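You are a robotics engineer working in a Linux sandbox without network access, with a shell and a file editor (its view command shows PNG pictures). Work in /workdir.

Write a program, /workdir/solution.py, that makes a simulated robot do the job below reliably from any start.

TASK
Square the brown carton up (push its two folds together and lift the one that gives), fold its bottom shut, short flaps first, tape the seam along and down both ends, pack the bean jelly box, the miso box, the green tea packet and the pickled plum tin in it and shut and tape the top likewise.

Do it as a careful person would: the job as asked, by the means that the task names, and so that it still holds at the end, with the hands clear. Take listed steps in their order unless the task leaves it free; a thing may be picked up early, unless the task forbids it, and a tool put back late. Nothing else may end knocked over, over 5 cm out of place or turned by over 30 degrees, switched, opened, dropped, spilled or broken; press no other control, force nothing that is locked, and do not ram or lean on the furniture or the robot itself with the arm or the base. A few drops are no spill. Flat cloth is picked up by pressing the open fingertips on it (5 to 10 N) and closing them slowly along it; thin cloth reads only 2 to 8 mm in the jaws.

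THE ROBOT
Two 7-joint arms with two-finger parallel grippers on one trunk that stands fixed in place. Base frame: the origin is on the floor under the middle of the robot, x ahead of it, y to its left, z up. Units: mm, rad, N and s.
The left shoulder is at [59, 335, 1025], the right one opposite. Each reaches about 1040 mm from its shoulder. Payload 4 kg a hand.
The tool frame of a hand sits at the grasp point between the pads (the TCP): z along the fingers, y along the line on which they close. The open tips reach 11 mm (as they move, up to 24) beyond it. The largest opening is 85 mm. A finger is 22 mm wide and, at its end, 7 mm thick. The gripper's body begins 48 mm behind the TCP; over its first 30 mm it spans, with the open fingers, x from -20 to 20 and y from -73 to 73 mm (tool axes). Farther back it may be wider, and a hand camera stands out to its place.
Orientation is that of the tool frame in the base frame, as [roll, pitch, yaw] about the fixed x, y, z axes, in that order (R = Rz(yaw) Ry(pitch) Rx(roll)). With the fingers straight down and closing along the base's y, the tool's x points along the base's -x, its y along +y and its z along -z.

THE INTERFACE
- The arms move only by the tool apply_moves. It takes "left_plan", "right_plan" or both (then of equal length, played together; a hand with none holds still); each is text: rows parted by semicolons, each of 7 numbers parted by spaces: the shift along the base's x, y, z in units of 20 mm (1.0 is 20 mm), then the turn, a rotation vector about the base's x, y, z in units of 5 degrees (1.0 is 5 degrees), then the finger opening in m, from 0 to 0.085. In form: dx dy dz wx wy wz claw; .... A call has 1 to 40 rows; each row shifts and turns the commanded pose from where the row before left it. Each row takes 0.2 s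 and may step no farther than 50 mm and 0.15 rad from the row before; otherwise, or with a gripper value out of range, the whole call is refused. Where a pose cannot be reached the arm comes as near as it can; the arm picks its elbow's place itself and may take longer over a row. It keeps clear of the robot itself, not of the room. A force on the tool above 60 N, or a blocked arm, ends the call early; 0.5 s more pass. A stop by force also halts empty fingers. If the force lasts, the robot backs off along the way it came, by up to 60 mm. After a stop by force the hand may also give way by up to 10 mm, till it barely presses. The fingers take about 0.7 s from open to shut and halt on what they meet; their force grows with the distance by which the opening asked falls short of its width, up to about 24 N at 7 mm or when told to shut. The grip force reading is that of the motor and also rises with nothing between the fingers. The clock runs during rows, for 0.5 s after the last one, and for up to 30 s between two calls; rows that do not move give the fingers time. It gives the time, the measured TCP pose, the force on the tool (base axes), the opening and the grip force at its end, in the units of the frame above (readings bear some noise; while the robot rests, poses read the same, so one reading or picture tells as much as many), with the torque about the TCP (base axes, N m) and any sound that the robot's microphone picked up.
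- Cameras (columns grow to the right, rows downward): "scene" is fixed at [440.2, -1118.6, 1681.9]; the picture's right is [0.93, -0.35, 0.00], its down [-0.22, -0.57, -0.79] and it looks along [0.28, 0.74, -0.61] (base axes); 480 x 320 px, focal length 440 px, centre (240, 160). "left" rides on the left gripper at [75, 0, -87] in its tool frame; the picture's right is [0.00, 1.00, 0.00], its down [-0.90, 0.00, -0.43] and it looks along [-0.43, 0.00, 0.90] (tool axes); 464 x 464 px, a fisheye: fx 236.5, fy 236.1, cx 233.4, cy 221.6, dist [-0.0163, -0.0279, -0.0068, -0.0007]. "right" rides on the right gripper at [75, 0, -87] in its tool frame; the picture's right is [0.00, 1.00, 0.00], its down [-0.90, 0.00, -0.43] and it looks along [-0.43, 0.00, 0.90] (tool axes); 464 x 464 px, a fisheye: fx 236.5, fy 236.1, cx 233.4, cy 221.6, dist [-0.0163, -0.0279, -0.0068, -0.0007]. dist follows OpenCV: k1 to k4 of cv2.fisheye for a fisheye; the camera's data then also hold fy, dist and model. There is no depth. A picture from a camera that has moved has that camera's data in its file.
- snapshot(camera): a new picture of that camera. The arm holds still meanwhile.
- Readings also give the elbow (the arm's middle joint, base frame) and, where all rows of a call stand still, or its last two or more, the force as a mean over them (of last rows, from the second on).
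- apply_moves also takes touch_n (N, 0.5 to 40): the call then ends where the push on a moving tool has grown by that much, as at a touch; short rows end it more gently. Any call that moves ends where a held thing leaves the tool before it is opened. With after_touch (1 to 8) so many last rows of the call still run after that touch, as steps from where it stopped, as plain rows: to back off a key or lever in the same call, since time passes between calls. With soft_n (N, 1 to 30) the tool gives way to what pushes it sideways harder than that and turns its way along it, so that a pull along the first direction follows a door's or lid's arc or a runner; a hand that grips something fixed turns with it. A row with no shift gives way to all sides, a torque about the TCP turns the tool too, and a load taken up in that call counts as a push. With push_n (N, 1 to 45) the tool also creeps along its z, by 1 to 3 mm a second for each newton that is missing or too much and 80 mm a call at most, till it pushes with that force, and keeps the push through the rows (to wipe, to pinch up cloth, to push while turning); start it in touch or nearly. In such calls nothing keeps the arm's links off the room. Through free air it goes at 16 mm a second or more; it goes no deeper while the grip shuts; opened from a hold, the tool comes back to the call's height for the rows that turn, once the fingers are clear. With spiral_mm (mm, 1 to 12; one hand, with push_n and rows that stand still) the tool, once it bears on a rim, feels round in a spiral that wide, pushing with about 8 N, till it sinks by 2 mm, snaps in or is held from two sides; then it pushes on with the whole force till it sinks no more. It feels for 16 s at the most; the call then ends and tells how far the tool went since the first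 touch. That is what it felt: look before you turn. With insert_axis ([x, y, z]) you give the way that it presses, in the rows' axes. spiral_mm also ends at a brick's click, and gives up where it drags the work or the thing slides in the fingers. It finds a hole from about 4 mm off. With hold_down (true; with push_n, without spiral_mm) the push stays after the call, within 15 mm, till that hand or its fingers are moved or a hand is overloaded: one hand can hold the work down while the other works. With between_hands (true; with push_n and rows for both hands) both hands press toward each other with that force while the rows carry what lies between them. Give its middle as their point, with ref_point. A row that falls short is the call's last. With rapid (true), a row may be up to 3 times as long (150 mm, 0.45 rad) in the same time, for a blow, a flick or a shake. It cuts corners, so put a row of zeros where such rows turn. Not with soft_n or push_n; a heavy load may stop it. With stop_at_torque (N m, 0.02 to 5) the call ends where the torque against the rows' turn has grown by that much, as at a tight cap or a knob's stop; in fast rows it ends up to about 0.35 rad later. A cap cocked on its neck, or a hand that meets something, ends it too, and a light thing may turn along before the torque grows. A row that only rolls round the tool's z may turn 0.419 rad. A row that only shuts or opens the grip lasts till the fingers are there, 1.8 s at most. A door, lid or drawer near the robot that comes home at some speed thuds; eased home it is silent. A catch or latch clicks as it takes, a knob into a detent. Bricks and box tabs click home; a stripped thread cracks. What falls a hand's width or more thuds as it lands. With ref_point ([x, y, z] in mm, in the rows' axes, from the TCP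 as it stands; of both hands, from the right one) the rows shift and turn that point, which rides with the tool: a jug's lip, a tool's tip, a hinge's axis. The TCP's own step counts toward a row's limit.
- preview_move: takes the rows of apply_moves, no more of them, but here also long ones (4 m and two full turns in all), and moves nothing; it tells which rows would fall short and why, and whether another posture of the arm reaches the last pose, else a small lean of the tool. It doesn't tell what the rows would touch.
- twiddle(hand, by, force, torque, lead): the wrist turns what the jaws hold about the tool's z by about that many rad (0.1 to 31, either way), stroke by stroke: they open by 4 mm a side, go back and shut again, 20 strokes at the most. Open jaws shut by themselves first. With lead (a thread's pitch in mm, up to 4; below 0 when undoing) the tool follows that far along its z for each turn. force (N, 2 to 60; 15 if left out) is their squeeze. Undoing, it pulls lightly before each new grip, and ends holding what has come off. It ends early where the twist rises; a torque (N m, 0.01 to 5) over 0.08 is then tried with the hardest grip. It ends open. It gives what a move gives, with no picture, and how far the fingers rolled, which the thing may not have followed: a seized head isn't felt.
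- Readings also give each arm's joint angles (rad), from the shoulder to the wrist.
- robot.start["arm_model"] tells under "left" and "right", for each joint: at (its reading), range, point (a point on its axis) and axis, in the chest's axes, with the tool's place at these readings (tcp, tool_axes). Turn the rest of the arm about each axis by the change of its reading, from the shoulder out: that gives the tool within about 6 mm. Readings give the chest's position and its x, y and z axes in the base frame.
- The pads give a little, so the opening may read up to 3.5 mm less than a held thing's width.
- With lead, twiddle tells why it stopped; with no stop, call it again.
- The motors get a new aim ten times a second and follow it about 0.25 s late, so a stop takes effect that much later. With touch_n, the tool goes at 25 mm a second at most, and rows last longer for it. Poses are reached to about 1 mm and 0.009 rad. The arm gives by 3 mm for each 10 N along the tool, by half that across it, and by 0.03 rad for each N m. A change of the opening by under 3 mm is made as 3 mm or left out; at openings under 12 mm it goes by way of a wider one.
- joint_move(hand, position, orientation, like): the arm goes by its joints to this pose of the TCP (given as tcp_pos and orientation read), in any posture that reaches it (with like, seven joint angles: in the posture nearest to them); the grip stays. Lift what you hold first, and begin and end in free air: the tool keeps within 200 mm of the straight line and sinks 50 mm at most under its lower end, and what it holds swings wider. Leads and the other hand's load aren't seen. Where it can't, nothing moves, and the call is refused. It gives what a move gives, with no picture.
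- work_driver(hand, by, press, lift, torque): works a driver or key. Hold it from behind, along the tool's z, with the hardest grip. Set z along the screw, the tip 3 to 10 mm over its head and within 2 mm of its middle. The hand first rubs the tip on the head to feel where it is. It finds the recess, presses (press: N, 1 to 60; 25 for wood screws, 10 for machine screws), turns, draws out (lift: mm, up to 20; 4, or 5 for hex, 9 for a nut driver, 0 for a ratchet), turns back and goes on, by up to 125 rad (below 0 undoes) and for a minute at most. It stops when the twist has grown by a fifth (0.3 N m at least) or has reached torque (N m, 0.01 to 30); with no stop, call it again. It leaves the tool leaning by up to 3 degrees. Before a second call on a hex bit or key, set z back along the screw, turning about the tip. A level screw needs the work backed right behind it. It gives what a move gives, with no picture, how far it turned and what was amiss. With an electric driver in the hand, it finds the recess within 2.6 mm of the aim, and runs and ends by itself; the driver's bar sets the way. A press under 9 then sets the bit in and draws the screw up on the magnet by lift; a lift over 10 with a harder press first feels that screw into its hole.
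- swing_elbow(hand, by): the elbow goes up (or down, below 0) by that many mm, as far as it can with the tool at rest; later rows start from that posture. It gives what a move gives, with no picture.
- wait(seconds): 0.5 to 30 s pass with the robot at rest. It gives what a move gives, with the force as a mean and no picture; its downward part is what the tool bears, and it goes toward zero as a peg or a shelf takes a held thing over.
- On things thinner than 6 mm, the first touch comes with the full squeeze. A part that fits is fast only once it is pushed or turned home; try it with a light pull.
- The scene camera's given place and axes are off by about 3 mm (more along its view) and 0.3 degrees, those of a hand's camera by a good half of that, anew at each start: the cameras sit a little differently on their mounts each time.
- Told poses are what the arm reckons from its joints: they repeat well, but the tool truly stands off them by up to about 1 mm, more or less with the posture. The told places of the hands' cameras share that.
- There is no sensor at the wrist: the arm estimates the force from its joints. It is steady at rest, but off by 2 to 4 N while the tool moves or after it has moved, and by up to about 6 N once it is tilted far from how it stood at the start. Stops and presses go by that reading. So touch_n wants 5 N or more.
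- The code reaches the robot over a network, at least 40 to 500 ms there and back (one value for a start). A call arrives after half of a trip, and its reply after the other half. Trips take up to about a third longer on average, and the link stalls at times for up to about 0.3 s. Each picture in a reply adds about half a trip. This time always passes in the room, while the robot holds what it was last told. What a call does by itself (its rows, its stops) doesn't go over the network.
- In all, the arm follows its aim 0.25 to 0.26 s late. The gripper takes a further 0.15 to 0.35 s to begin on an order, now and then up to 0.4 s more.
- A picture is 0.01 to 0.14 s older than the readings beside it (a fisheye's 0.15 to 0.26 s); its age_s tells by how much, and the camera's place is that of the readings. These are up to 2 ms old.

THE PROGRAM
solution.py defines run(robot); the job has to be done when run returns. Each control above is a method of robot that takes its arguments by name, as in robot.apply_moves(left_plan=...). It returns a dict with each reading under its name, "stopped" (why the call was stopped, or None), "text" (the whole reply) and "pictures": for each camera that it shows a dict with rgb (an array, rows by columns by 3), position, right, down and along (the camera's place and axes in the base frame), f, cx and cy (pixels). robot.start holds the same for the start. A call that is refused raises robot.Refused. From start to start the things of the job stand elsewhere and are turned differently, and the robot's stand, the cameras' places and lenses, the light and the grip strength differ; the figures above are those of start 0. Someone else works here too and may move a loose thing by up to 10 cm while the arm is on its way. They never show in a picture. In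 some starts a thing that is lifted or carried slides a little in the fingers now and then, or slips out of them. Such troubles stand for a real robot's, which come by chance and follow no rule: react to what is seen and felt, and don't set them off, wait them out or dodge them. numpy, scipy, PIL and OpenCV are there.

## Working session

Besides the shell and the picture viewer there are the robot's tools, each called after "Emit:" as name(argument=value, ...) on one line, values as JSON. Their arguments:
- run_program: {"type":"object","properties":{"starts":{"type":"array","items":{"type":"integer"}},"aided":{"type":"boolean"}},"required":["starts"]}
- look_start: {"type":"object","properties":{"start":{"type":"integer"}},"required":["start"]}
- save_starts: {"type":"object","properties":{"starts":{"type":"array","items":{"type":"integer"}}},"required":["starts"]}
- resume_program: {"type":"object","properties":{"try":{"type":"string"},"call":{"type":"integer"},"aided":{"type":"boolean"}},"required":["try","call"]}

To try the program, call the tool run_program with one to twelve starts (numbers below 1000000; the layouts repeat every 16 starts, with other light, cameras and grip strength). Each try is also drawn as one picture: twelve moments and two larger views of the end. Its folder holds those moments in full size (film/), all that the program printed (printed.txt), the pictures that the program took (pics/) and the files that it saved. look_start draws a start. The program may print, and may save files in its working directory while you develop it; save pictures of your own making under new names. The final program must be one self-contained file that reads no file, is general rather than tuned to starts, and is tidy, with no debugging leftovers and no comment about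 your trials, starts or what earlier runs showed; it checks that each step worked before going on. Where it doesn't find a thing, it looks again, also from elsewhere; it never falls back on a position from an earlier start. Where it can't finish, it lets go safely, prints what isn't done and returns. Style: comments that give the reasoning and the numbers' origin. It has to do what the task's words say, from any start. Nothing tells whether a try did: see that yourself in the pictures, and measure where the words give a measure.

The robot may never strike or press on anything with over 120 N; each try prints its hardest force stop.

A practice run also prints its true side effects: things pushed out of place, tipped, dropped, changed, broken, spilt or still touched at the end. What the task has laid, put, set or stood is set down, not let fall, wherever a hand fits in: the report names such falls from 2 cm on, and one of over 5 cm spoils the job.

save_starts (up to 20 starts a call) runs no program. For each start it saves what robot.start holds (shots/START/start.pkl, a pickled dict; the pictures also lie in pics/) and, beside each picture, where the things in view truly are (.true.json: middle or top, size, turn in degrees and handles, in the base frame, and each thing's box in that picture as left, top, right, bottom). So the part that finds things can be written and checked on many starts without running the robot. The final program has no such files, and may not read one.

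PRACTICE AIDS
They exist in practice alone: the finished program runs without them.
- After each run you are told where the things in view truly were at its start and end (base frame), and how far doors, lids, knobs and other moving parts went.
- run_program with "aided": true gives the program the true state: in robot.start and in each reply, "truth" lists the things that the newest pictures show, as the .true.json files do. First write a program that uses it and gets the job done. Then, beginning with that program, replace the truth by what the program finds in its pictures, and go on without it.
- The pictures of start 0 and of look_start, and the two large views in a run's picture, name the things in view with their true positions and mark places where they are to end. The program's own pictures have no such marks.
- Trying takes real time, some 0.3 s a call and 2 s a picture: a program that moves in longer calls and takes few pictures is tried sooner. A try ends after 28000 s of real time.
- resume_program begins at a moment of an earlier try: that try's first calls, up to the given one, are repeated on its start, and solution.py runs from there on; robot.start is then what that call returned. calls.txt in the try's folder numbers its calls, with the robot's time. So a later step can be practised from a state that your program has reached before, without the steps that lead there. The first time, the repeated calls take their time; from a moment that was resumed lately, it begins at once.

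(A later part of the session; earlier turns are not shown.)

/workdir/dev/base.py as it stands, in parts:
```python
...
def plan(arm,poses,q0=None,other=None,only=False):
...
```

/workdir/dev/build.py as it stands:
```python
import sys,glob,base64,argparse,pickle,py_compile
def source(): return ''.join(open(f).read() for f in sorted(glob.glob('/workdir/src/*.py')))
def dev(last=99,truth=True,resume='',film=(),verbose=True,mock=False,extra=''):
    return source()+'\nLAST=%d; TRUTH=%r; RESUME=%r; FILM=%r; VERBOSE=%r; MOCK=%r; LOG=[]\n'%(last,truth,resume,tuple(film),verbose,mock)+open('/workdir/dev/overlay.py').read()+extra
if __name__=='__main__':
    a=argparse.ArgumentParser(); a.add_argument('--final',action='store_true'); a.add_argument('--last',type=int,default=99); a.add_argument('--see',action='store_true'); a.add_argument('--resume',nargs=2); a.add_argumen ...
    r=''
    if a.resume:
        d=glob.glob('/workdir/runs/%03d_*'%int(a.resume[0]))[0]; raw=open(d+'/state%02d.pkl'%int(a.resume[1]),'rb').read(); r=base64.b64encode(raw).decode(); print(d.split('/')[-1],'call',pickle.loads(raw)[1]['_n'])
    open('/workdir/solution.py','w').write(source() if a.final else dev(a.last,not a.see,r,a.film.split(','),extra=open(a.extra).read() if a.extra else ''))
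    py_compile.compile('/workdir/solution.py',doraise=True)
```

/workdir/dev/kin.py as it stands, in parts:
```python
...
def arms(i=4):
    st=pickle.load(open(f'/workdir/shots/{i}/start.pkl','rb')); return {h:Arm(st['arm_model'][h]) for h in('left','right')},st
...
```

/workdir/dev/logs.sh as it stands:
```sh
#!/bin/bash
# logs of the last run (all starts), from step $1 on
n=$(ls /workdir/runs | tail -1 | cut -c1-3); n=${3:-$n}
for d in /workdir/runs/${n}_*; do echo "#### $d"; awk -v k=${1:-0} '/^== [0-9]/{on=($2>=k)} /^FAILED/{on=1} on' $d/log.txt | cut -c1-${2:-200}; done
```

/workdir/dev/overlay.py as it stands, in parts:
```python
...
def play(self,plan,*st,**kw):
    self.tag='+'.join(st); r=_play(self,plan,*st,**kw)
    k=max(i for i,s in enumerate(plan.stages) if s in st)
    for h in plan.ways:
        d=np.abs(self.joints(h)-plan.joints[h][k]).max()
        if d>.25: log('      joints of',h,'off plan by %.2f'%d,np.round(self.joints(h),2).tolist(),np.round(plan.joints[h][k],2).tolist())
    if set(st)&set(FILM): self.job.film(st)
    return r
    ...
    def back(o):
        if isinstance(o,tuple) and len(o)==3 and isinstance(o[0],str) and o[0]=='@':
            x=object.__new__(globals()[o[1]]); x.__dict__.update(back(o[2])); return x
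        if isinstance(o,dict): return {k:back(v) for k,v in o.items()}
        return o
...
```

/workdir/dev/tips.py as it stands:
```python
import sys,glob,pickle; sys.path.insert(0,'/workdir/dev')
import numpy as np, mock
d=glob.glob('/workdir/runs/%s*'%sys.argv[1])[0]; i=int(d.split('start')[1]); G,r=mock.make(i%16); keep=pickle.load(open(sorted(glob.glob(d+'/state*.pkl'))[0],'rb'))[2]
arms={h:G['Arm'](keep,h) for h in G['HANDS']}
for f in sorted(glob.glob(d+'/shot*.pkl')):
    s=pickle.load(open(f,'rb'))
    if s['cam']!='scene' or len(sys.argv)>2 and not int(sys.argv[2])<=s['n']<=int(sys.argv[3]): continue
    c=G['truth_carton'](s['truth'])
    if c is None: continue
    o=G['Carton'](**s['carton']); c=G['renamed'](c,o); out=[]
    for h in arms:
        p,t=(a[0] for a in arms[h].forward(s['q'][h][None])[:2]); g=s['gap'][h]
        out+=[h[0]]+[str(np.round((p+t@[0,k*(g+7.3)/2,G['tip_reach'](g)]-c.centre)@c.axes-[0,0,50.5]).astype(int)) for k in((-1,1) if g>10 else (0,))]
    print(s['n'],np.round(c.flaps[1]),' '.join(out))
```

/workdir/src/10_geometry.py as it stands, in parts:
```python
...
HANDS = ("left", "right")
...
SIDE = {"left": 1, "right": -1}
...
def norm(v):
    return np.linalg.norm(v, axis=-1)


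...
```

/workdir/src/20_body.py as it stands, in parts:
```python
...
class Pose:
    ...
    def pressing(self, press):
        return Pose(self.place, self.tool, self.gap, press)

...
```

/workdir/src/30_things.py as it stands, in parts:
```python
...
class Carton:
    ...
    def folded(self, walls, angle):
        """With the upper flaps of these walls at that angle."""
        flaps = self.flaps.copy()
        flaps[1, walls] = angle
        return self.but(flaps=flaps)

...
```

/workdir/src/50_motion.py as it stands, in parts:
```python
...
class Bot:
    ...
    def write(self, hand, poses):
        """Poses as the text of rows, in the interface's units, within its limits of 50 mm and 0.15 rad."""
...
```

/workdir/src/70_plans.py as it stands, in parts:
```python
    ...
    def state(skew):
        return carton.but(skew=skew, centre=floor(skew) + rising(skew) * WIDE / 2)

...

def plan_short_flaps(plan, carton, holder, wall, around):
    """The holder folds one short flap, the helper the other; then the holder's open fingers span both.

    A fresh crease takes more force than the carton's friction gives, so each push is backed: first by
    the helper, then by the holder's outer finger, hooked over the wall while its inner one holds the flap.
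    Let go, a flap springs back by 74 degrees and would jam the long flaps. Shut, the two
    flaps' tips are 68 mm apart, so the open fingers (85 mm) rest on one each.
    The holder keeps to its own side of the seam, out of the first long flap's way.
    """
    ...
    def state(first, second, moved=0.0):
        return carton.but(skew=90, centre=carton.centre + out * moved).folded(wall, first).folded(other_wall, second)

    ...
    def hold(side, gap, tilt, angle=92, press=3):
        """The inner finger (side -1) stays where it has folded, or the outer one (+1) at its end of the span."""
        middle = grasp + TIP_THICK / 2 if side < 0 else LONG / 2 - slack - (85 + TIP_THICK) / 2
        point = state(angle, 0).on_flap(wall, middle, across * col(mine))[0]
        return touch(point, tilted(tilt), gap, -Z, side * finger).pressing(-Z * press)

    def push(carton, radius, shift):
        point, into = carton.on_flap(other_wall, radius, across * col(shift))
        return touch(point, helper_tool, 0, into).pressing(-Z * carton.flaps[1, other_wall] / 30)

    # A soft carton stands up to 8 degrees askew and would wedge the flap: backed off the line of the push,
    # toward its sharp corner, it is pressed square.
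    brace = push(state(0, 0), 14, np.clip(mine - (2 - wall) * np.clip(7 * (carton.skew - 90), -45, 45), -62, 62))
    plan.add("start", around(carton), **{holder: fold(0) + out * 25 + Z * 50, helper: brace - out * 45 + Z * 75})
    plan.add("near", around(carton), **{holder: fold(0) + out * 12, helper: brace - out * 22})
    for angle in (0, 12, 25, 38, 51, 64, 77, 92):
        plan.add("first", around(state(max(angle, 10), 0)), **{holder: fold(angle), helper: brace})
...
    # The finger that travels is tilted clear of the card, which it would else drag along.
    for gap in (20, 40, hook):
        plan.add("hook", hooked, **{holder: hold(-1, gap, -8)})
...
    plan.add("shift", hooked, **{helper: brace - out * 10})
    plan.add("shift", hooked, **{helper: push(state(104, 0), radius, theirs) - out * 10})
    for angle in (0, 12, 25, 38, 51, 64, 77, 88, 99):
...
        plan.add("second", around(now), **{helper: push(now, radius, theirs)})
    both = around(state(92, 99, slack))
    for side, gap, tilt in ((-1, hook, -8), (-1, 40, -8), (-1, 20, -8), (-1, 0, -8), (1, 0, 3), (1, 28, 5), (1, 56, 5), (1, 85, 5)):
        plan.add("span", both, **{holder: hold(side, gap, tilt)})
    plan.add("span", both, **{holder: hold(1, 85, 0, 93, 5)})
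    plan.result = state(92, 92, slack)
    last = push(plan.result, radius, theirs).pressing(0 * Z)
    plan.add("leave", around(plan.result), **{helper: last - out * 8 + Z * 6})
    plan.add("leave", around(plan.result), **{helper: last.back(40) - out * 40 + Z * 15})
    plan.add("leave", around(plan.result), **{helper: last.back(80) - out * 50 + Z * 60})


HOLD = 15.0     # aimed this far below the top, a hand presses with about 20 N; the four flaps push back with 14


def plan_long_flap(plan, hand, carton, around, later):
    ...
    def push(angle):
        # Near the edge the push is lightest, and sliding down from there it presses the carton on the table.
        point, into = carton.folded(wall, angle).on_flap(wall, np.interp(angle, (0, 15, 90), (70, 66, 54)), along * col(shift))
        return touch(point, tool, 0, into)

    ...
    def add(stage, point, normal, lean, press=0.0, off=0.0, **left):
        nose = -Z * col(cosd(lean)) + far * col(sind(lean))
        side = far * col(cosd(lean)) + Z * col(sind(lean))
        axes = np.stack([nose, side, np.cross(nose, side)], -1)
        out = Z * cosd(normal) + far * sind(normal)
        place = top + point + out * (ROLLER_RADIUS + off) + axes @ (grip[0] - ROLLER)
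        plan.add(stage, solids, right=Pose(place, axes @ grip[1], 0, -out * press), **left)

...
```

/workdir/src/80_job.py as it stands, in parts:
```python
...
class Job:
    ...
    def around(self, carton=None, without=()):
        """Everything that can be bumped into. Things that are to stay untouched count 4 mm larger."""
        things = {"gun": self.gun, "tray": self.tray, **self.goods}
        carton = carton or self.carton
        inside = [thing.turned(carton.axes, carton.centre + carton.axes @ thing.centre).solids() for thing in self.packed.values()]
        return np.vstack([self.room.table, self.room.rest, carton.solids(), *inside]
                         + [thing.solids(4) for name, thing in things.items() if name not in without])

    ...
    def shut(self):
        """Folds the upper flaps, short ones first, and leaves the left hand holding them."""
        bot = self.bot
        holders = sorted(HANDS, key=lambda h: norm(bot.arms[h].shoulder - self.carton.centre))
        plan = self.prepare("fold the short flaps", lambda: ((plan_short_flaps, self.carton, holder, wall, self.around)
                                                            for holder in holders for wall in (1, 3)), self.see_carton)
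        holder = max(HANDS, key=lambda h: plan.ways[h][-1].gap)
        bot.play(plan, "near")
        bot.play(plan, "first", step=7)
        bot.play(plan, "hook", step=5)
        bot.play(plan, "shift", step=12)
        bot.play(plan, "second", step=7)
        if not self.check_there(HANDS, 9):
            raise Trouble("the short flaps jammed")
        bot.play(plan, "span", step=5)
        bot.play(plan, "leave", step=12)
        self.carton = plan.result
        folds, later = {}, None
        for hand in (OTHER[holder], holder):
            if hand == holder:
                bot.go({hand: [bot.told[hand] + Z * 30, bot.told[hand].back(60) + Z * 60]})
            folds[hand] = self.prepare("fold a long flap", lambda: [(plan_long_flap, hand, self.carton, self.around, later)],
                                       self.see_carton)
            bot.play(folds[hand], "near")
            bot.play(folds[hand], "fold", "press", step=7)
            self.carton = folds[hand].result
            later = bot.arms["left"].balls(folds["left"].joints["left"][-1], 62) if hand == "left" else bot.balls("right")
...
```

```bash
cd /workdir; dev/logs.sh 5 170 | grep -v "jm \|REFUSED" | sed 's/  */ /g'
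```

```text
#### /workdir/runs/036_start1
== 6 shut the bottom call 60 t=148
 plan test =0.53 0.21>0.43>0.44>0.53 9s ['l az81 ln57', 'r az-108 ln45']
 why: 0.53 l reach start0
0 flap 0.0 off [-0.1 -0. -0. ] l e[ 0.1 -0. -0.4] F[1. 0.2 2.8] r e[-0. -0.2 0.2] F[ 2.7 -1.7 1.7]
4 flap 0.9 off [ 1. -0.6 1.3] l e[-0.3 -0.1 0.2] F[1.3 1.3 2.9] r e[-0.1 -0.3 0.1] F[ 2.7 -2.9 1.2]
8 flap 2.1 off [ 3.5 -0. 3. ] l e[ 0.1 0.6 -0.2] F[0.5 0.7 3.9] r e[-0.1 -0.3 0.3] F[ 2.6 -2.6 1.9]
12 flap 3.0 off [ 6.1 -0.1 5.5] l e[-0.1 1.1 0.3] F[0. 2.2 3.8] r e[-0. -0.7 0. ] F[ 2.5 -4.3 0.6]
16 flap 4.9 off [ 7.7 -0.4 6.6] l e[0.4 1.2 1. ] F[1.1 2.2 3.9] r e[-0.1 -1.4 -0.3] F[ 2.5 -4.8 0.4]
22 flap 7.9 off [ 7.7 -1. 6.9] l e[-0.1 3.4 2.7] F[1.2 4.4 5. ] r e[-0.4 -1.9 -0.3] F[ 2.2 -5.8 0.3]
30 flap 13.7 off [ 7.6 -2.4 6.3] l e[0.1 5.2 4. ] F[1.6 5.9 6.8] r e[-0.9 -2.7 -0.2] F[ 1.1 -8.1 1. ]
40 flap 24.1 off [ 8.1 -3.4 5.2] l e[1.1 7. 4.6] F[2.1 7.7 8. ] r e[-0.9 -2.9 -0.3] F[ 1. -8.7 1.1]
50 flap 37.1 off [ 7.6 -3.6 4.8] l e[0.6 7.3 5. ] F[1.7 8.9 8.5] r e[-1. -3. -0.2] F[ 0.4 -9.2 0.9]
60 flap 52.5 off [ 5.5 -2.9 5.7] l e[0.7 6.9 5. ] F[0.9 9.4 7.6] r e[-0.9 -3.1 -0.2] F[ 0.3 -9.6 1.2]
70 flap 59.9 off [ 5.9 -4.2 2.5] l e[1.1 7.4 6.2] F[ 0.5 10.1 9.8] r e[-0.8 -2.9 -0.4] F[ 0.8 -9. 0.6]
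60 flap 57.4 off [ 7.9 -2.2 -0. ] l e[0.3 0.6 1.6] F[0.2 1.5 5.9] r e[ 0.1 -0.1 0.1] F[ 1.5 -2.1 1.7]
40 flap 37.7 off [ 7.8 -2. 0.3] l e[-0. 0.2 0.8] F[1.5 0.8 3.7] r e[ 0.1 0.2 -0.1] F[ 1.5 -1.4 1. ]
22 flap 32.0 off [ 8.1 -1.8 -0. ] l e[ 0.4 0.1 -0. ] F[0.4 0.3 3.8] r e[ 0.3 0.2 -0.3] F[ 2. -1. 0.8]
12 flap 32.0 off [ 8.1 -1.8 -0. ] l e[0.7 0.2 0.2] F[ 0.5 -0.2 3.1] r e[ 0.3 0.2 -0.3] F[ 1.8 -1. 1.1]
4 flap 32.0 off [ 8.1 -1.8 -0. ] l e[ 0.6 -0.3 0.3] F[0.3 0.9 3. ] r e[ 0.3 0.2 -0.3] F[ 1.9 -0.8 0.9]
 carton off by [ 5.3 -6.5 0. ] 7.4 deg babofl=32 ribofl=-1.5 frtofl=1.7 lewa=84.5
 plan short =0.42 0.42>0.42>0.42>0.42 21s ['r az-136 ln8', 'l az126 ln67']
 why: 0.42 r second20 [ -7 -32 15] s10 ; 0.43 apart span36 [ 7 -3 19]-[-7 46 7] ; 0.49 r ease first11[ 0.2 0.7 -0.2 1.2 0.2 1. -2.8]
 130 280 first+hoo R e[ 70 -67 45] F[ 4 -5 4] g58 L e[-84 38 7] F[-4 2 4] g0 stopped in row 40 (right hand): the arm was blocked (hand on something outside)
FAILED 6 shut the bottom Trouble('a move was stopped: stopped in row 40 (right hand): the arm was blocked (hand on something outside); the commanded pose is now the measu
```

```bash
cd /workdir
python3 - <<'E'
p='src/70_plans.py'; s=open(p).read()
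s=s.replace('''        now = state(104, angle, slack)
        plan.add("second", around(now), **{helper: push(now, radius, theirs)})
''','''        now = state(104, angle, slack)
        plan.add("second", around(now), **{helper: push(now, radius, theirs), holder: (hooking + out * 3).pressing(-(out + Z) * 3)})
''')
s=s.replace('''    hooked = around(state(104, 0, slack / 2))
''','''    hooked, hooking = around(state(104, 0)), hold(-1, hook, 0, 104)
''').replace('''    plan.add("hook", hooked, **{holder: hold(-1, hook, 0, 104)})
''','''    plan.add("hook", hooked, **{holder: hooking})
''')
s=s.replace('''    plan.add("span", both, **{holder: hold(1, 85, 0, 93, 5)})
    plan.result = state(92, 92, slack)
    last = push(plan.result, radius, theirs).pressing(0 * Z)
''','''    plan.result = state(dip, dip, slack)
    plan.add("span", around(plan.result), **{holder: hold(1, 85, 0, 96, 3)})
    last = push(state(92, 92, slack), radius, theirs).pressing(0 * Z)
''')
s=s.replace('''    plan.add("leave", around(plan.result), **{helper: last.back(80) - out * 50 + Z * 60})
''','''    plan.add("leave", around(plan.result), **{helper: last.back(80) - out * 50 + Z * 60})
    # Bent farther than before, the flaps push back with 9 N, which steadies the carton while a long flap is folded.
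    for angle in (0, 30, 50):
        plan.add("dip", around(plan.result.folded(1 + SIDE[helper], angle)), **{holder: hold(1, 85, 0, dip, 7)})
''')
s=s.replace("def plan_short_flaps(plan, carton, holder, wall, around):","def plan_short_flaps(plan, carton, holder, wall, dip, around):")
s=s.replace("np.interp(angle, (0, 15, 90), (70, 66, 54))","np.interp(angle, (0, 60, 90), (69, 55, 54))")
open(p,'w').write(s)
p='src/80_job.py'; s=open(p).read()
s=s.replace("holder, wall, self.around)\n","holder, wall, dip, self.around)\n").replace('''        holders = sorted(HANDS, key=lambda h: norm(bot.arms[h].shoulder - self.carton.centre))
''','''        holders = sorted(HANDS, key=lambda h: norm(bot.arms[h].shoulder - self.carton.centre))
        dip = 100 if self.packed else 107
''').replace('''        bot.play(plan, "leave", step=12)
        self.carton = plan.result
''','''        bot.play(plan, "leave", step=12)
        bot.play(plan, "dip", step=4)
        self.carton = plan.result
''')
open(p,'w').write(s)
E
python3 dev/build.py --last 9 --resume 31 6 --film dip,press,hold,on,off,cut
```

```text
031_start1 call 60
```

Emit:
resume_program(try="031_start1", call=60, aided=true)

```text
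start 1: the program ran to its end; ended at 242 s after 28 calls; force stops 0; side effects: carton left bottom is still touched; carton back bottom is still touched; carton right bottom is still touched; carton front bottom is still touched; picture: runs/037_start1/film.png
truly, at the start (base frame, mm): bean jelly box middle [635.0, 127.0, 758.0], turned 168.0 degrees; brown carton inside top [623.0, -94.0, 818.0], turned -104.0 degrees; miso box middle [691.0, 195.0, 764.0], turned 168.0 degrees; green tea packet middle [708.0, 275.0, 762.0], turned 168.0 degrees; pickled plum tin middle [606.0, 258.0, 765.0], turned 168.0 degrees; green tray middle [653.0, 207.0, 747.0], turned 168.0 degrees; brown carton back bottom flap middle [545.0, -230.0, 751.0], turned to 0.0 degrees (shut 90.0, open 0.0); brown carton front bottom flap middle [580.0, -84.0, 742.0], turned to 0.0 degrees (shut 90.0, open 0.0); brown carton back wall middle [631.0, -251.0, 751.0], turned to 178.0 degrees (shut 90.0, open 0.0); brown carton left bottom flap middle [592.0, -51.0, 748.0], turned to 0.0 degrees (shut 90.0, open 0.0); brown carton left wall middle [675.0, -71.0, 748.0], turned to 2.0 degrees (shut 90.0, open 0.0); brown carton back top flap middle [718.0, -271.0, 751.0], turned to 0.0 degrees (shut 90.0, open 0.0)
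truly, at the end (base frame, mm): brown carton middle [568.0, -173.0, 862.0], turned -36.0 degrees; bean jelly box middle [635.0, 127.0, 758.0], turned 168.0 degrees; brown carton inside top [612.0, -112.0, 909.0], turned -36.0 degrees; green tea packet middle [708.0, 275.0, 762.0], turned 168.0 degrees; pickled plum tin middle [606.0, 258.0, 765.0], turned 168.0 degrees; brown carton back bottom flap middle [647.0, -76.0, 943.0], turned to 44.9 degrees (shut 90.0, open 0.0); brown carton right bottom flap middle [677.0, -156.0, 901.0], turned to 105.0 degrees (shut 90.0, open 0.0); brown carton left bottom flap middle [554.0, -71.0, 901.0], turned to 105.4 degrees (shut 90.0, open 0.0); brown carton back wall middle [664.0, -53.0, 866.0], turned to 92.7 degrees (shut 90.0, open 0.0); brown carton front bottom flap middle [568.0, -172.0, 951.0], turned to 4.3 degrees (shut 90.0, open 0.0); brown carton right wall middle [706.0, -179.0, 864.0], turned to 87.3 degrees (shut 90.0, open 0.0); brown carton left wall middle [526.0, -47.0, 864.0], turned to 87.3 degrees (shut 90.0, open 0.0); brown carton front top flap middle [577.0, -161.0, 776.0], turned to 18.8 degrees (shut 90.0, open 0.0); brown carton back top flap middle [666.0, -50.0, 778.0], turned to -1.0 degrees (shut 90.0, open 0.0); brown carton right top flap middle [707.0, -177.0, 779.0], turned to -0.0 degrees (shut 90.0, open 0.0); brown carton left top flap middle [527.0, -45.0, 779.0], turned to -0.0 degrees (shut 90.0, open 0.0)
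truly, parts that move: brown carton back bottom flap turns from 90 (shut) to 0 (open) degrees: 0 at the start, 0 to 44.9 on the way, 44.9 at the end; brown carton front bottom flap turns from 90 (shut) to 0 (open) degrees: 0 at the start, -0.3 to 4.3 on the way, 4.3 at the end; brown carton back wall turns from 90 (shut) to 0 (open) degrees: 178 at the start, 89.4 to 178 on the way, 92.7 at the end; brown carton left bottom flap turns from 90 (shut) to 0 (open) degrees: 0 at the start, 0 to 105.4 on the way, 105.4 at the end; brown carton left wall turns from 90 (shut) to 0 (open) degrees: 2 at the start, 2 to 90.6 on the way, 87.3 at the end; brown carton back top flap turns from 90 (shut) to 0 (open) degrees: 0 at the start, -1 to 1.1 on the way, -1 at the end; brown carton right bottom flap turns from 90 (shut) to 0 (open) degrees: 0 at the start, 0 to 107.3 on the way, 105 at the end; brown carton right wall turns from 90 (shut) to 0 (open) degrees: 82.9 at the start, 82.9 to 90.6 on the way, 87.3 at the end
```

```bash
cd /workdir; dev/logs.sh 5 170 | grep -v "jm \|REFUSED" | sed 's/  */ /g'; python3 dev/tips.py 037 0 100
```

```text
#### /workdir/runs/037_start1
== 6 shut the bottom call 60 t=148
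 plan fold the short flaps =0.58 0.47>0.48>0.54>0.58 reach:left>reach:left reach:left>reach:left reach:left>reach:left 38s ['r az-128 ln4', 'l az151 ln54']
 why: 0.58 r dip45 [ 56 0 -112] s9 ; 0.61 r reach start0 ; 0.72 r ease first11[ 0.3 0.7 -0.1 1.1 0.2 1.1 -2.7]
 70 200 first R e[1 0 4] F[ 2 -3 4] g0 L e[0 1 0] F[-4 2 2] g0 
 71 203 hook R e[0 0 3] F[ 0 -2 4] g59 L e[0 1 0] F[-2 0 2] g0 
 72 205 shift R e[0 0 2] F[ 0 -2 4] g59 L e[ 0 0 -1] F[-2 0 2] g0 
 73 210 second R e[ 2 -5 2] F[ 3 -4 2] g59 L e[1 0 4] F[-3 3 9] g0 
 74 216 span R e[0 0 2] F[0 0 1] g85 L e[0 0 0] F[0 0 5] g0 
 76 222 dip R e[1 0 4] F[0 1 8] g85 L e[ 0 0 -1] F[-1 0 3] g0 
 ## ribofl=106.3 lebofl=104.6 lewa=87.4 off [4 9 0] [0 0 3]
 plan fold a long flap =1.00 1.00 0s ['l az89 ln44']
 carton off by [3.9 8.6 0. ] 2.5 deg ribofl=107.3 lebofl=105.4 lewa=87.4
 plan fold a long flap =1.00 1.00 1s ['l az89 ln49']
 87 242 fold+pres L e[ 9 4 27] F[ 6 7 35] g0 
 ## babofl=44.9 ribofl=105 lebofl=105.4 frbofl=4.3 lewa=87.3 frtofl=18.8 batofl=-1 off [ 4 -33 -2] [2 0 0]
FAILED 6 shut the bottom Trouble('DEV: carton went astray') 
77 [ -0. 106.   0. 105.] l [-162    4  113] r [ 50 -27 -19] [-43 -23 -20]
88 [  4. 105.  45. 105.] l [-21  60  23] r [ 47   6 -20] [-46  10 -20]
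```

```bash
cd /workdir && wc -l src/*.py dev/*.py && cat src/10_geometry.py src/20_body.py
```

```text
   131 src/10_geometry.py
   172 src/20_body.py
   147 src/30_things.py
   203 src/40_planner.py
   125 src/50_motion.py
    65 src/60_vision.py
   392 src/70_plans.py
   292 src/80_job.py
   285 dev/base.py
    28 dev/base0.py
    11 dev/build.py
    42 dev/geo.py
    25 dev/kin.py
    49 dev/mock.py
    19 dev/mont.py
   212 dev/overlay.py
    16 dev/plan_view.py
    26 dev/room.py
    14 dev/tips.py
  2254 total
"""Squares a flat carton, shuts and tapes its bottom, packs it, and shuts and tapes its top.

Every step looks (a model of the thing is fitted to the hands' pictures), plans (many ways
of holding the hands are tried against a model of the room and the robot), acts, and checks.
Lengths are in mm and angles in degrees, except for joint angles (rad).
"""
import copy
import itertools
import re

import cv2
import numpy as np
from scipy.spatial.distance import cdist
from scipy.spatial.transform import Rotation

X, Y, Z = np.eye(3)
HANDS = ("left", "right")
OTHER = {"left": "right", "right": "left"}
SIDE = {"left": 1, "right": -1}


class Trouble(Exception):
    """A step could not be planned, was stopped, or did not have its effect."""


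# ---------------------------------------------------------------------------------------
# Geometry. All of it broadcasts, so that hundreds of candidates are handled at once.
# ---------------------------------------------------------------------------------------

def vec(*parts):
    return np.stack(np.broadcast_arrays(*parts), -1).astype(float)


def col(numbers):
    return np.asarray(numbers, float)[..., None]


def norm(v):
    return np.linalg.norm(v, axis=-1)


def unit(v):
    return v / col(norm(v))


def dot(a, b):
    return (a * b).sum(-1)


def cosd(angle):
    return np.cos(np.radians(angle))


def sind(angle):
    return np.sin(np.radians(angle))


def heading(angle):
    return vec(cosd(angle), sind(angle), 0)


def bearing(v):
    return np.degrees(np.arctan2(v[..., 1], v[..., 0]))


def wrap(angle, period=360):
    return (angle + period / 2) % period - period / 2


def level(point, z=0.0):
    """The point at another height."""
    return vec(point[..., 0], point[..., 1], z)


def turn(axis, angle):
    """The matrix of a turn about a unit axis."""
    k = np.cross(np.eye(3), np.asarray(axis, float)[..., None, :])
    return np.eye(3) + col(col(sind(angle))) * k + col(col(1 - cosd(angle))) * (k @ k)


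def apply(matrix, v):
    return (matrix @ col(v))[..., 0]


def flip(matrix):
    return np.swapaxes(matrix, -1, -2)


def frame(z, y):
    """Axes with this z, and y as near to the given one as can be."""
    z, y = np.broadcast_arrays(unit(z), y)
    y = unit(y - z * col(dot(y, z)))
    return np.stack([np.cross(y, z), y, z], -1)


def rotvec(matrix):
    return Rotation.from_matrix(matrix).as_rotvec()


def between(start, end, step, angle):
    """Poses (place, axes) from after start up to end, at most step mm and angle rad apart."""
    shift, spin = end[0] - start[0], rotvec(end[1] @ flip(start[1]))
    return max(1, int(np.ceil(max(norm(shift).max() / step, norm(spin).max() / angle) - 1e-6))), \
        lambda t: (start[0] + shift * t, Rotation.from_rotvec(spin * t).as_matrix() @ start[1])


def solid(centre, axes, half):
    """A block as one row: centre, axes, half sizes."""
    return np.concatenate([centre, np.ravel(axes), half])[None]


def corners(solids):
    signs = np.array(list(itertools.product((-1, 1), repeat=3)))
    return solids[:, None, :3] + (signs * solids[:, None, 12:]) @ flip(solids[:, 3:12].reshape(-1, 3, 3))


def distance(points, solids):
    """How far each point is from the nearest block (below 0 inside one)."""
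    solids = solids.astype(np.float32)
    axes = solids[:, 3:12].reshape(-1, 3, 3)
    flat = points.reshape(-1, 3).astype(np.float32).T
    over = [np.abs(axes[:, :, i] @ flat - dot(axes[:, :, i], solids[:, :3])[:, None]) - solids[:, 12 + i, None]
            for i in range(3)]
    outside = np.sqrt(sum(np.maximum(o, 0) ** 2 for o in over))
    inside = np.minimum(np.maximum(np.maximum(over[0], over[1]), over[2]), 0)
    return (outside + inside).min(0).reshape(points.shape[:-1])


def distance_to_balls(points, balls):
    """How far each point is from the nearest ball (rows of x, y, z, radius)."""
    return (cdist(balls[:, :3], points.reshape(-1, 3)) - balls[:, 3:4]).min(0).reshape(points.shape[:-1])


# ---------------------------------------------------------------------------------------
# The robot's body, as balls: rows of x, y, z, radius, and the room that is wanted round it.
# ---------------------------------------------------------------------------------------

TIP_WIDTH, TIP_THICK = 22.0, 7.3
WRIST = 310.0               # from the wrist's centre to the TCP, by the arm model
REACH = (245.0, 728.0)      # from the shoulder to the wrist's centre, at the elbow's two limits


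def tip_reach(gap):
    """How far the tips stand beyond the TCP: 11 mm when open, 23.5 when shut, on an arc."""
    return np.interp(gap, [0, 20, 40, 60, 85], [23.5, 23.3, 22, 18.5, 11])


# Tool frame. The camera's outer face (x = 96) and the box opposite (x = -52.5) were measured
# by touch, the rest in pictures of the hand.
HAND_BODY = np.array(
    [(0, y, -64, 19, 10) for y in (-18, 0, 18)]
    + [(0, 0, -102, 34, 14), (0, 0, -130, 38, 16), (0, 0, -165, 44, 20), (56, 0, -112, 17, 14)]
    + [(x, y, z, 9, 10) for x, z in ((70, -90), (87, -91), (87, -107)) for y in (-12, 12)]
    + [(-42, y, z, 10.5, 10) for y in (-15, 15) for z in (-93, -110)]
    + [(x, y, -152, 24, 14) for x, y in ((58, -34), (58, 0), (58, 34), (28, -28), (28, 28))]
    + [(0, 0, z, 47, 25) for z in (-205, -250)], float)


def hand_balls(gap):
    """The hand at an opening. The tips' balls are mere points, as tips are meant to touch."""
    end, pad = tip_reach(gap), gap / 2 + TIP_THICK / 2
    crank = np.interp(gap, [0, 40, 60, 85], [39, 18, 8, -7])    # the linkage's first link, 32 mm long
    knuckle, knuckle_z = 30.6 + 31.7 * cosd(crank), -83.5 + 31.7 * sind(crank)
    joint, joint_z = gap / 2 + 25, end - 51
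    finger = [(7.3, pad, end - 3.7, 0, 3.6), (7.3, pad, end - 15, 2, 3.6), (7.3, pad + 1, end - 28, 4, 3.6),
              (6, pad + 7, end - 40, 8, 5), (7, joint, joint_z, 7, 7),
              (7, (joint + knuckle) / 2, (joint_z + knuckle_z) / 2, 7, 8), (7, knuckle, knuckle_z, 7, 8)]
    both = [(sx * x, sy * y, z, r, room) for x, y, z, r, room in finger for sx in (-1, 1) for sy in (-1, 1)]
    return np.vstack([both, HAND_BODY])


# The links: (from joint, to joint, share of the way, radius, room). The elbow wants the most
# room, since the robot picks its place itself and may differ a little from the plan.
LINKS = np.array([(1, 3, 0.4, 52, 25), (1, 3, 0.6, 48, 30), (1, 3, 0.8, 52, 40), (1, 3, 1.0, 64, 45),
                  (3, 5, 0.3, 50, 40), (3, 5, 0.55, 48, 35), (3, 5, 0.8, 48, 30), (3, 5, 1.0, 55, 30)])


class Arm:
    """One arm's kinematics, for many postures at once."""

    def __init__(self, start, hand):
        model = start["arm_model"][hand]
        chest = np.array(start["chest position"], float)
        axes = Rotation.from_matrix(np.array(start["chest axes"], float).T).as_matrix()
        self.at = np.array(model["at"])
        self.low, self.high = np.array(model["range"]).T
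        self.points = np.array(model["point"]) @ axes.T + chest
        self.axes = unit(np.array(model["axis"]) @ axes.T)
        self.tcp = axes @ np.array(model["tcp"]) + chest
        self.tool = axes @ Rotation.from_matrix(np.array(model["tool_axes"]).T).as_matrix()
        self.shoulder = self.points[1]
        self.load = np.zeros((0, 5))    # what the hand holds, as balls in the tool frame

    def forward(self, q):
        """The TCP, the tool's axes, and a point on and the direction of each joint's axis."""
        spins = turn(self.axes, np.degrees(q - self.at))
        spin, shift = np.tile(np.eye(3), (len(q), 1, 1)), np.zeros((len(q), 3))
        points, axes = np.empty((2, len(q), 7, 3))
        for i in range(7):
            points[:, i], axes[:, i] = spin @ self.points[i] + shift, spin @ self.axes[i]
            spin = spin @ spins[:, i]
            shift = points[:, i] - spin @ self.points[i]
        return spin @ self.tcp + shift, spin @ self.tool, points, axes

    def track(self, q, place, tool, rounds, damping=1e-4):
        """Goes to a pose with the least joint motion, as the robot does in its rows.

        Gives the postures, what is left of the error (mm; a rad counts as 300), and the joints' places.
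        """
        for left in range(rounds, -1, -1):
            now, axes, points, joint_axes = self.forward(q)
            spin = tool @ flip(axes)
            skew = (spin - flip(spin))[:, [2, 0, 1], [1, 2, 0]] / 2
            angle = np.arctan2(norm(skew), (np.trace(spin, axis1=1, axis2=2) - 1) / 2)
            error = np.hstack([(place - now) / 1000, 0.3 * skew * col(angle / (norm(skew) + 1e-9))])
            if not left:
                return q, norm(error) * 1000, points
            jac = np.concatenate([np.cross(joint_axes, now[:, None] - points) / 1000, joint_axes * 0.3], 2)
            step = apply(jac, np.linalg.solve(flip(jac) @ jac + damping * np.eye(6), col(error))[..., 0])
            q = q + step * np.minimum(1, 0.6 / (np.abs(step).max(1, keepdims=True) + 1e-9))

    def stretch(self, place, tool):
        """How well a pose lies within reach: 1 is comfortable, 0 is at the limit."""
        span = norm(place - WRIST * tool[..., 2] - self.shoulder)
        return np.minimum((REACH[1] - span) / 30, (span - REACH[0]) / 40)

    def ease(self, q):
        """The same for the joints' limits and the straight postures, which the robot doesn't like to pass."""
        limits = np.delete(np.minimum(q - self.low, self.high - q), 3, 1) / (0.4, 0.3, 0.4, 0.4, 0.2, 0.5)
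        return np.min([limits.min(1), np.abs(q[:, 5]) / 0.3, q[:, 1] / 0.15, q[:, 3] / 0.15], 0)

    def hand(self, gap):
        return np.vstack([hand_balls(gap), self.load])

    @staticmethod
    def links(points):
        a, b = LINKS[:, :2].astype(int).T
        return points[:, a] + (points[:, b] - points[:, a]) * LINKS[:, 2:3]

    def body(self, q, gap):
        """The centres of all balls for each posture (links first), and their radius and room."""
        place, tool, points, _ = self.forward(q)
        hand = self.hand(gap)
        centres = np.concatenate([self.links(points), place[:, None] + hand[:, :3] @ flip(tool)], 1)
        return centres, np.vstack([LINKS[:, 3:], hand[:, 3:]])

    def balls(self, q, gap):
        """One posture, as rows of x, y, z, radius."""
        centres, sizes = self.body(q[None], gap)
        return np.hstack([centres[0], sizes[:, :1]])


def aim(azimuth, lean, roll=0):
    """Tool axes for a hand that leans from upright toward an azimuth.

    With no roll the fingers close along a level line and the camera is on the upper side.
    """
    upright = np.column_stack([-X, Y, -Z])
    return turn(Z, azimuth) @ turn(Y, lean) @ upright @ turn(Z, roll)


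def touch(point, tool, gap, toward, finger=0):
    """The pose in which the tips, going toward a direction, first meet something at a point.

    finger is +1 or -1 for the one finger on that side of the tool's y, or 0 for both.
    Within 5 degrees of flat, the middle of an edge counts instead of its corner.
    """
    lead = np.clip(12 * apply(flip(tool), toward), -1, 1)
    middle = finger * (gap + TIP_THICK) / 2
    half = np.where(finger == 0, gap / 2 + TIP_THICK, TIP_THICK / 2)
    corner = vec(lead[..., 0] * TIP_WIDTH / 2, middle + lead[..., 1] * half, tip_reach(gap))
    return Pose(point - apply(tool, corner), tool, gap)


class Pose:
    """A hand's place, axes and opening.

    press is added to the place only when the move is made: the arm is springy (about
    0.75 mm for each N), so aiming past a surface sets the force on it.
    """

    def __init__(self, place, tool, gap, press=np.zeros(3)):
        self.place, self.tool, self.gap, self.press = place, tool, gap, press

    def __add__(self, shift):
        return Pose(self.place + shift, self.tool, self.gap, self.press)

    def __sub__(self, shift):
        return self + -shift

    def pressing(self, press):
        return Pose(self.place, self.tool, self.gap, press)

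    def opened(self, gap):
        return Pose(self.place, self.tool, gap, self.press)

    def back(self, length):
        """Drawn back along the fingers."""
        return self + self.tool[..., 2] * -length

    def carried(self, spin, start, end):
        """Moved with a thing that turns by spin while its point start goes to end."""
        return Pose(end + apply(spin, self.place - start), spin @ self.tool, self.gap, apply(spin, self.press))
```

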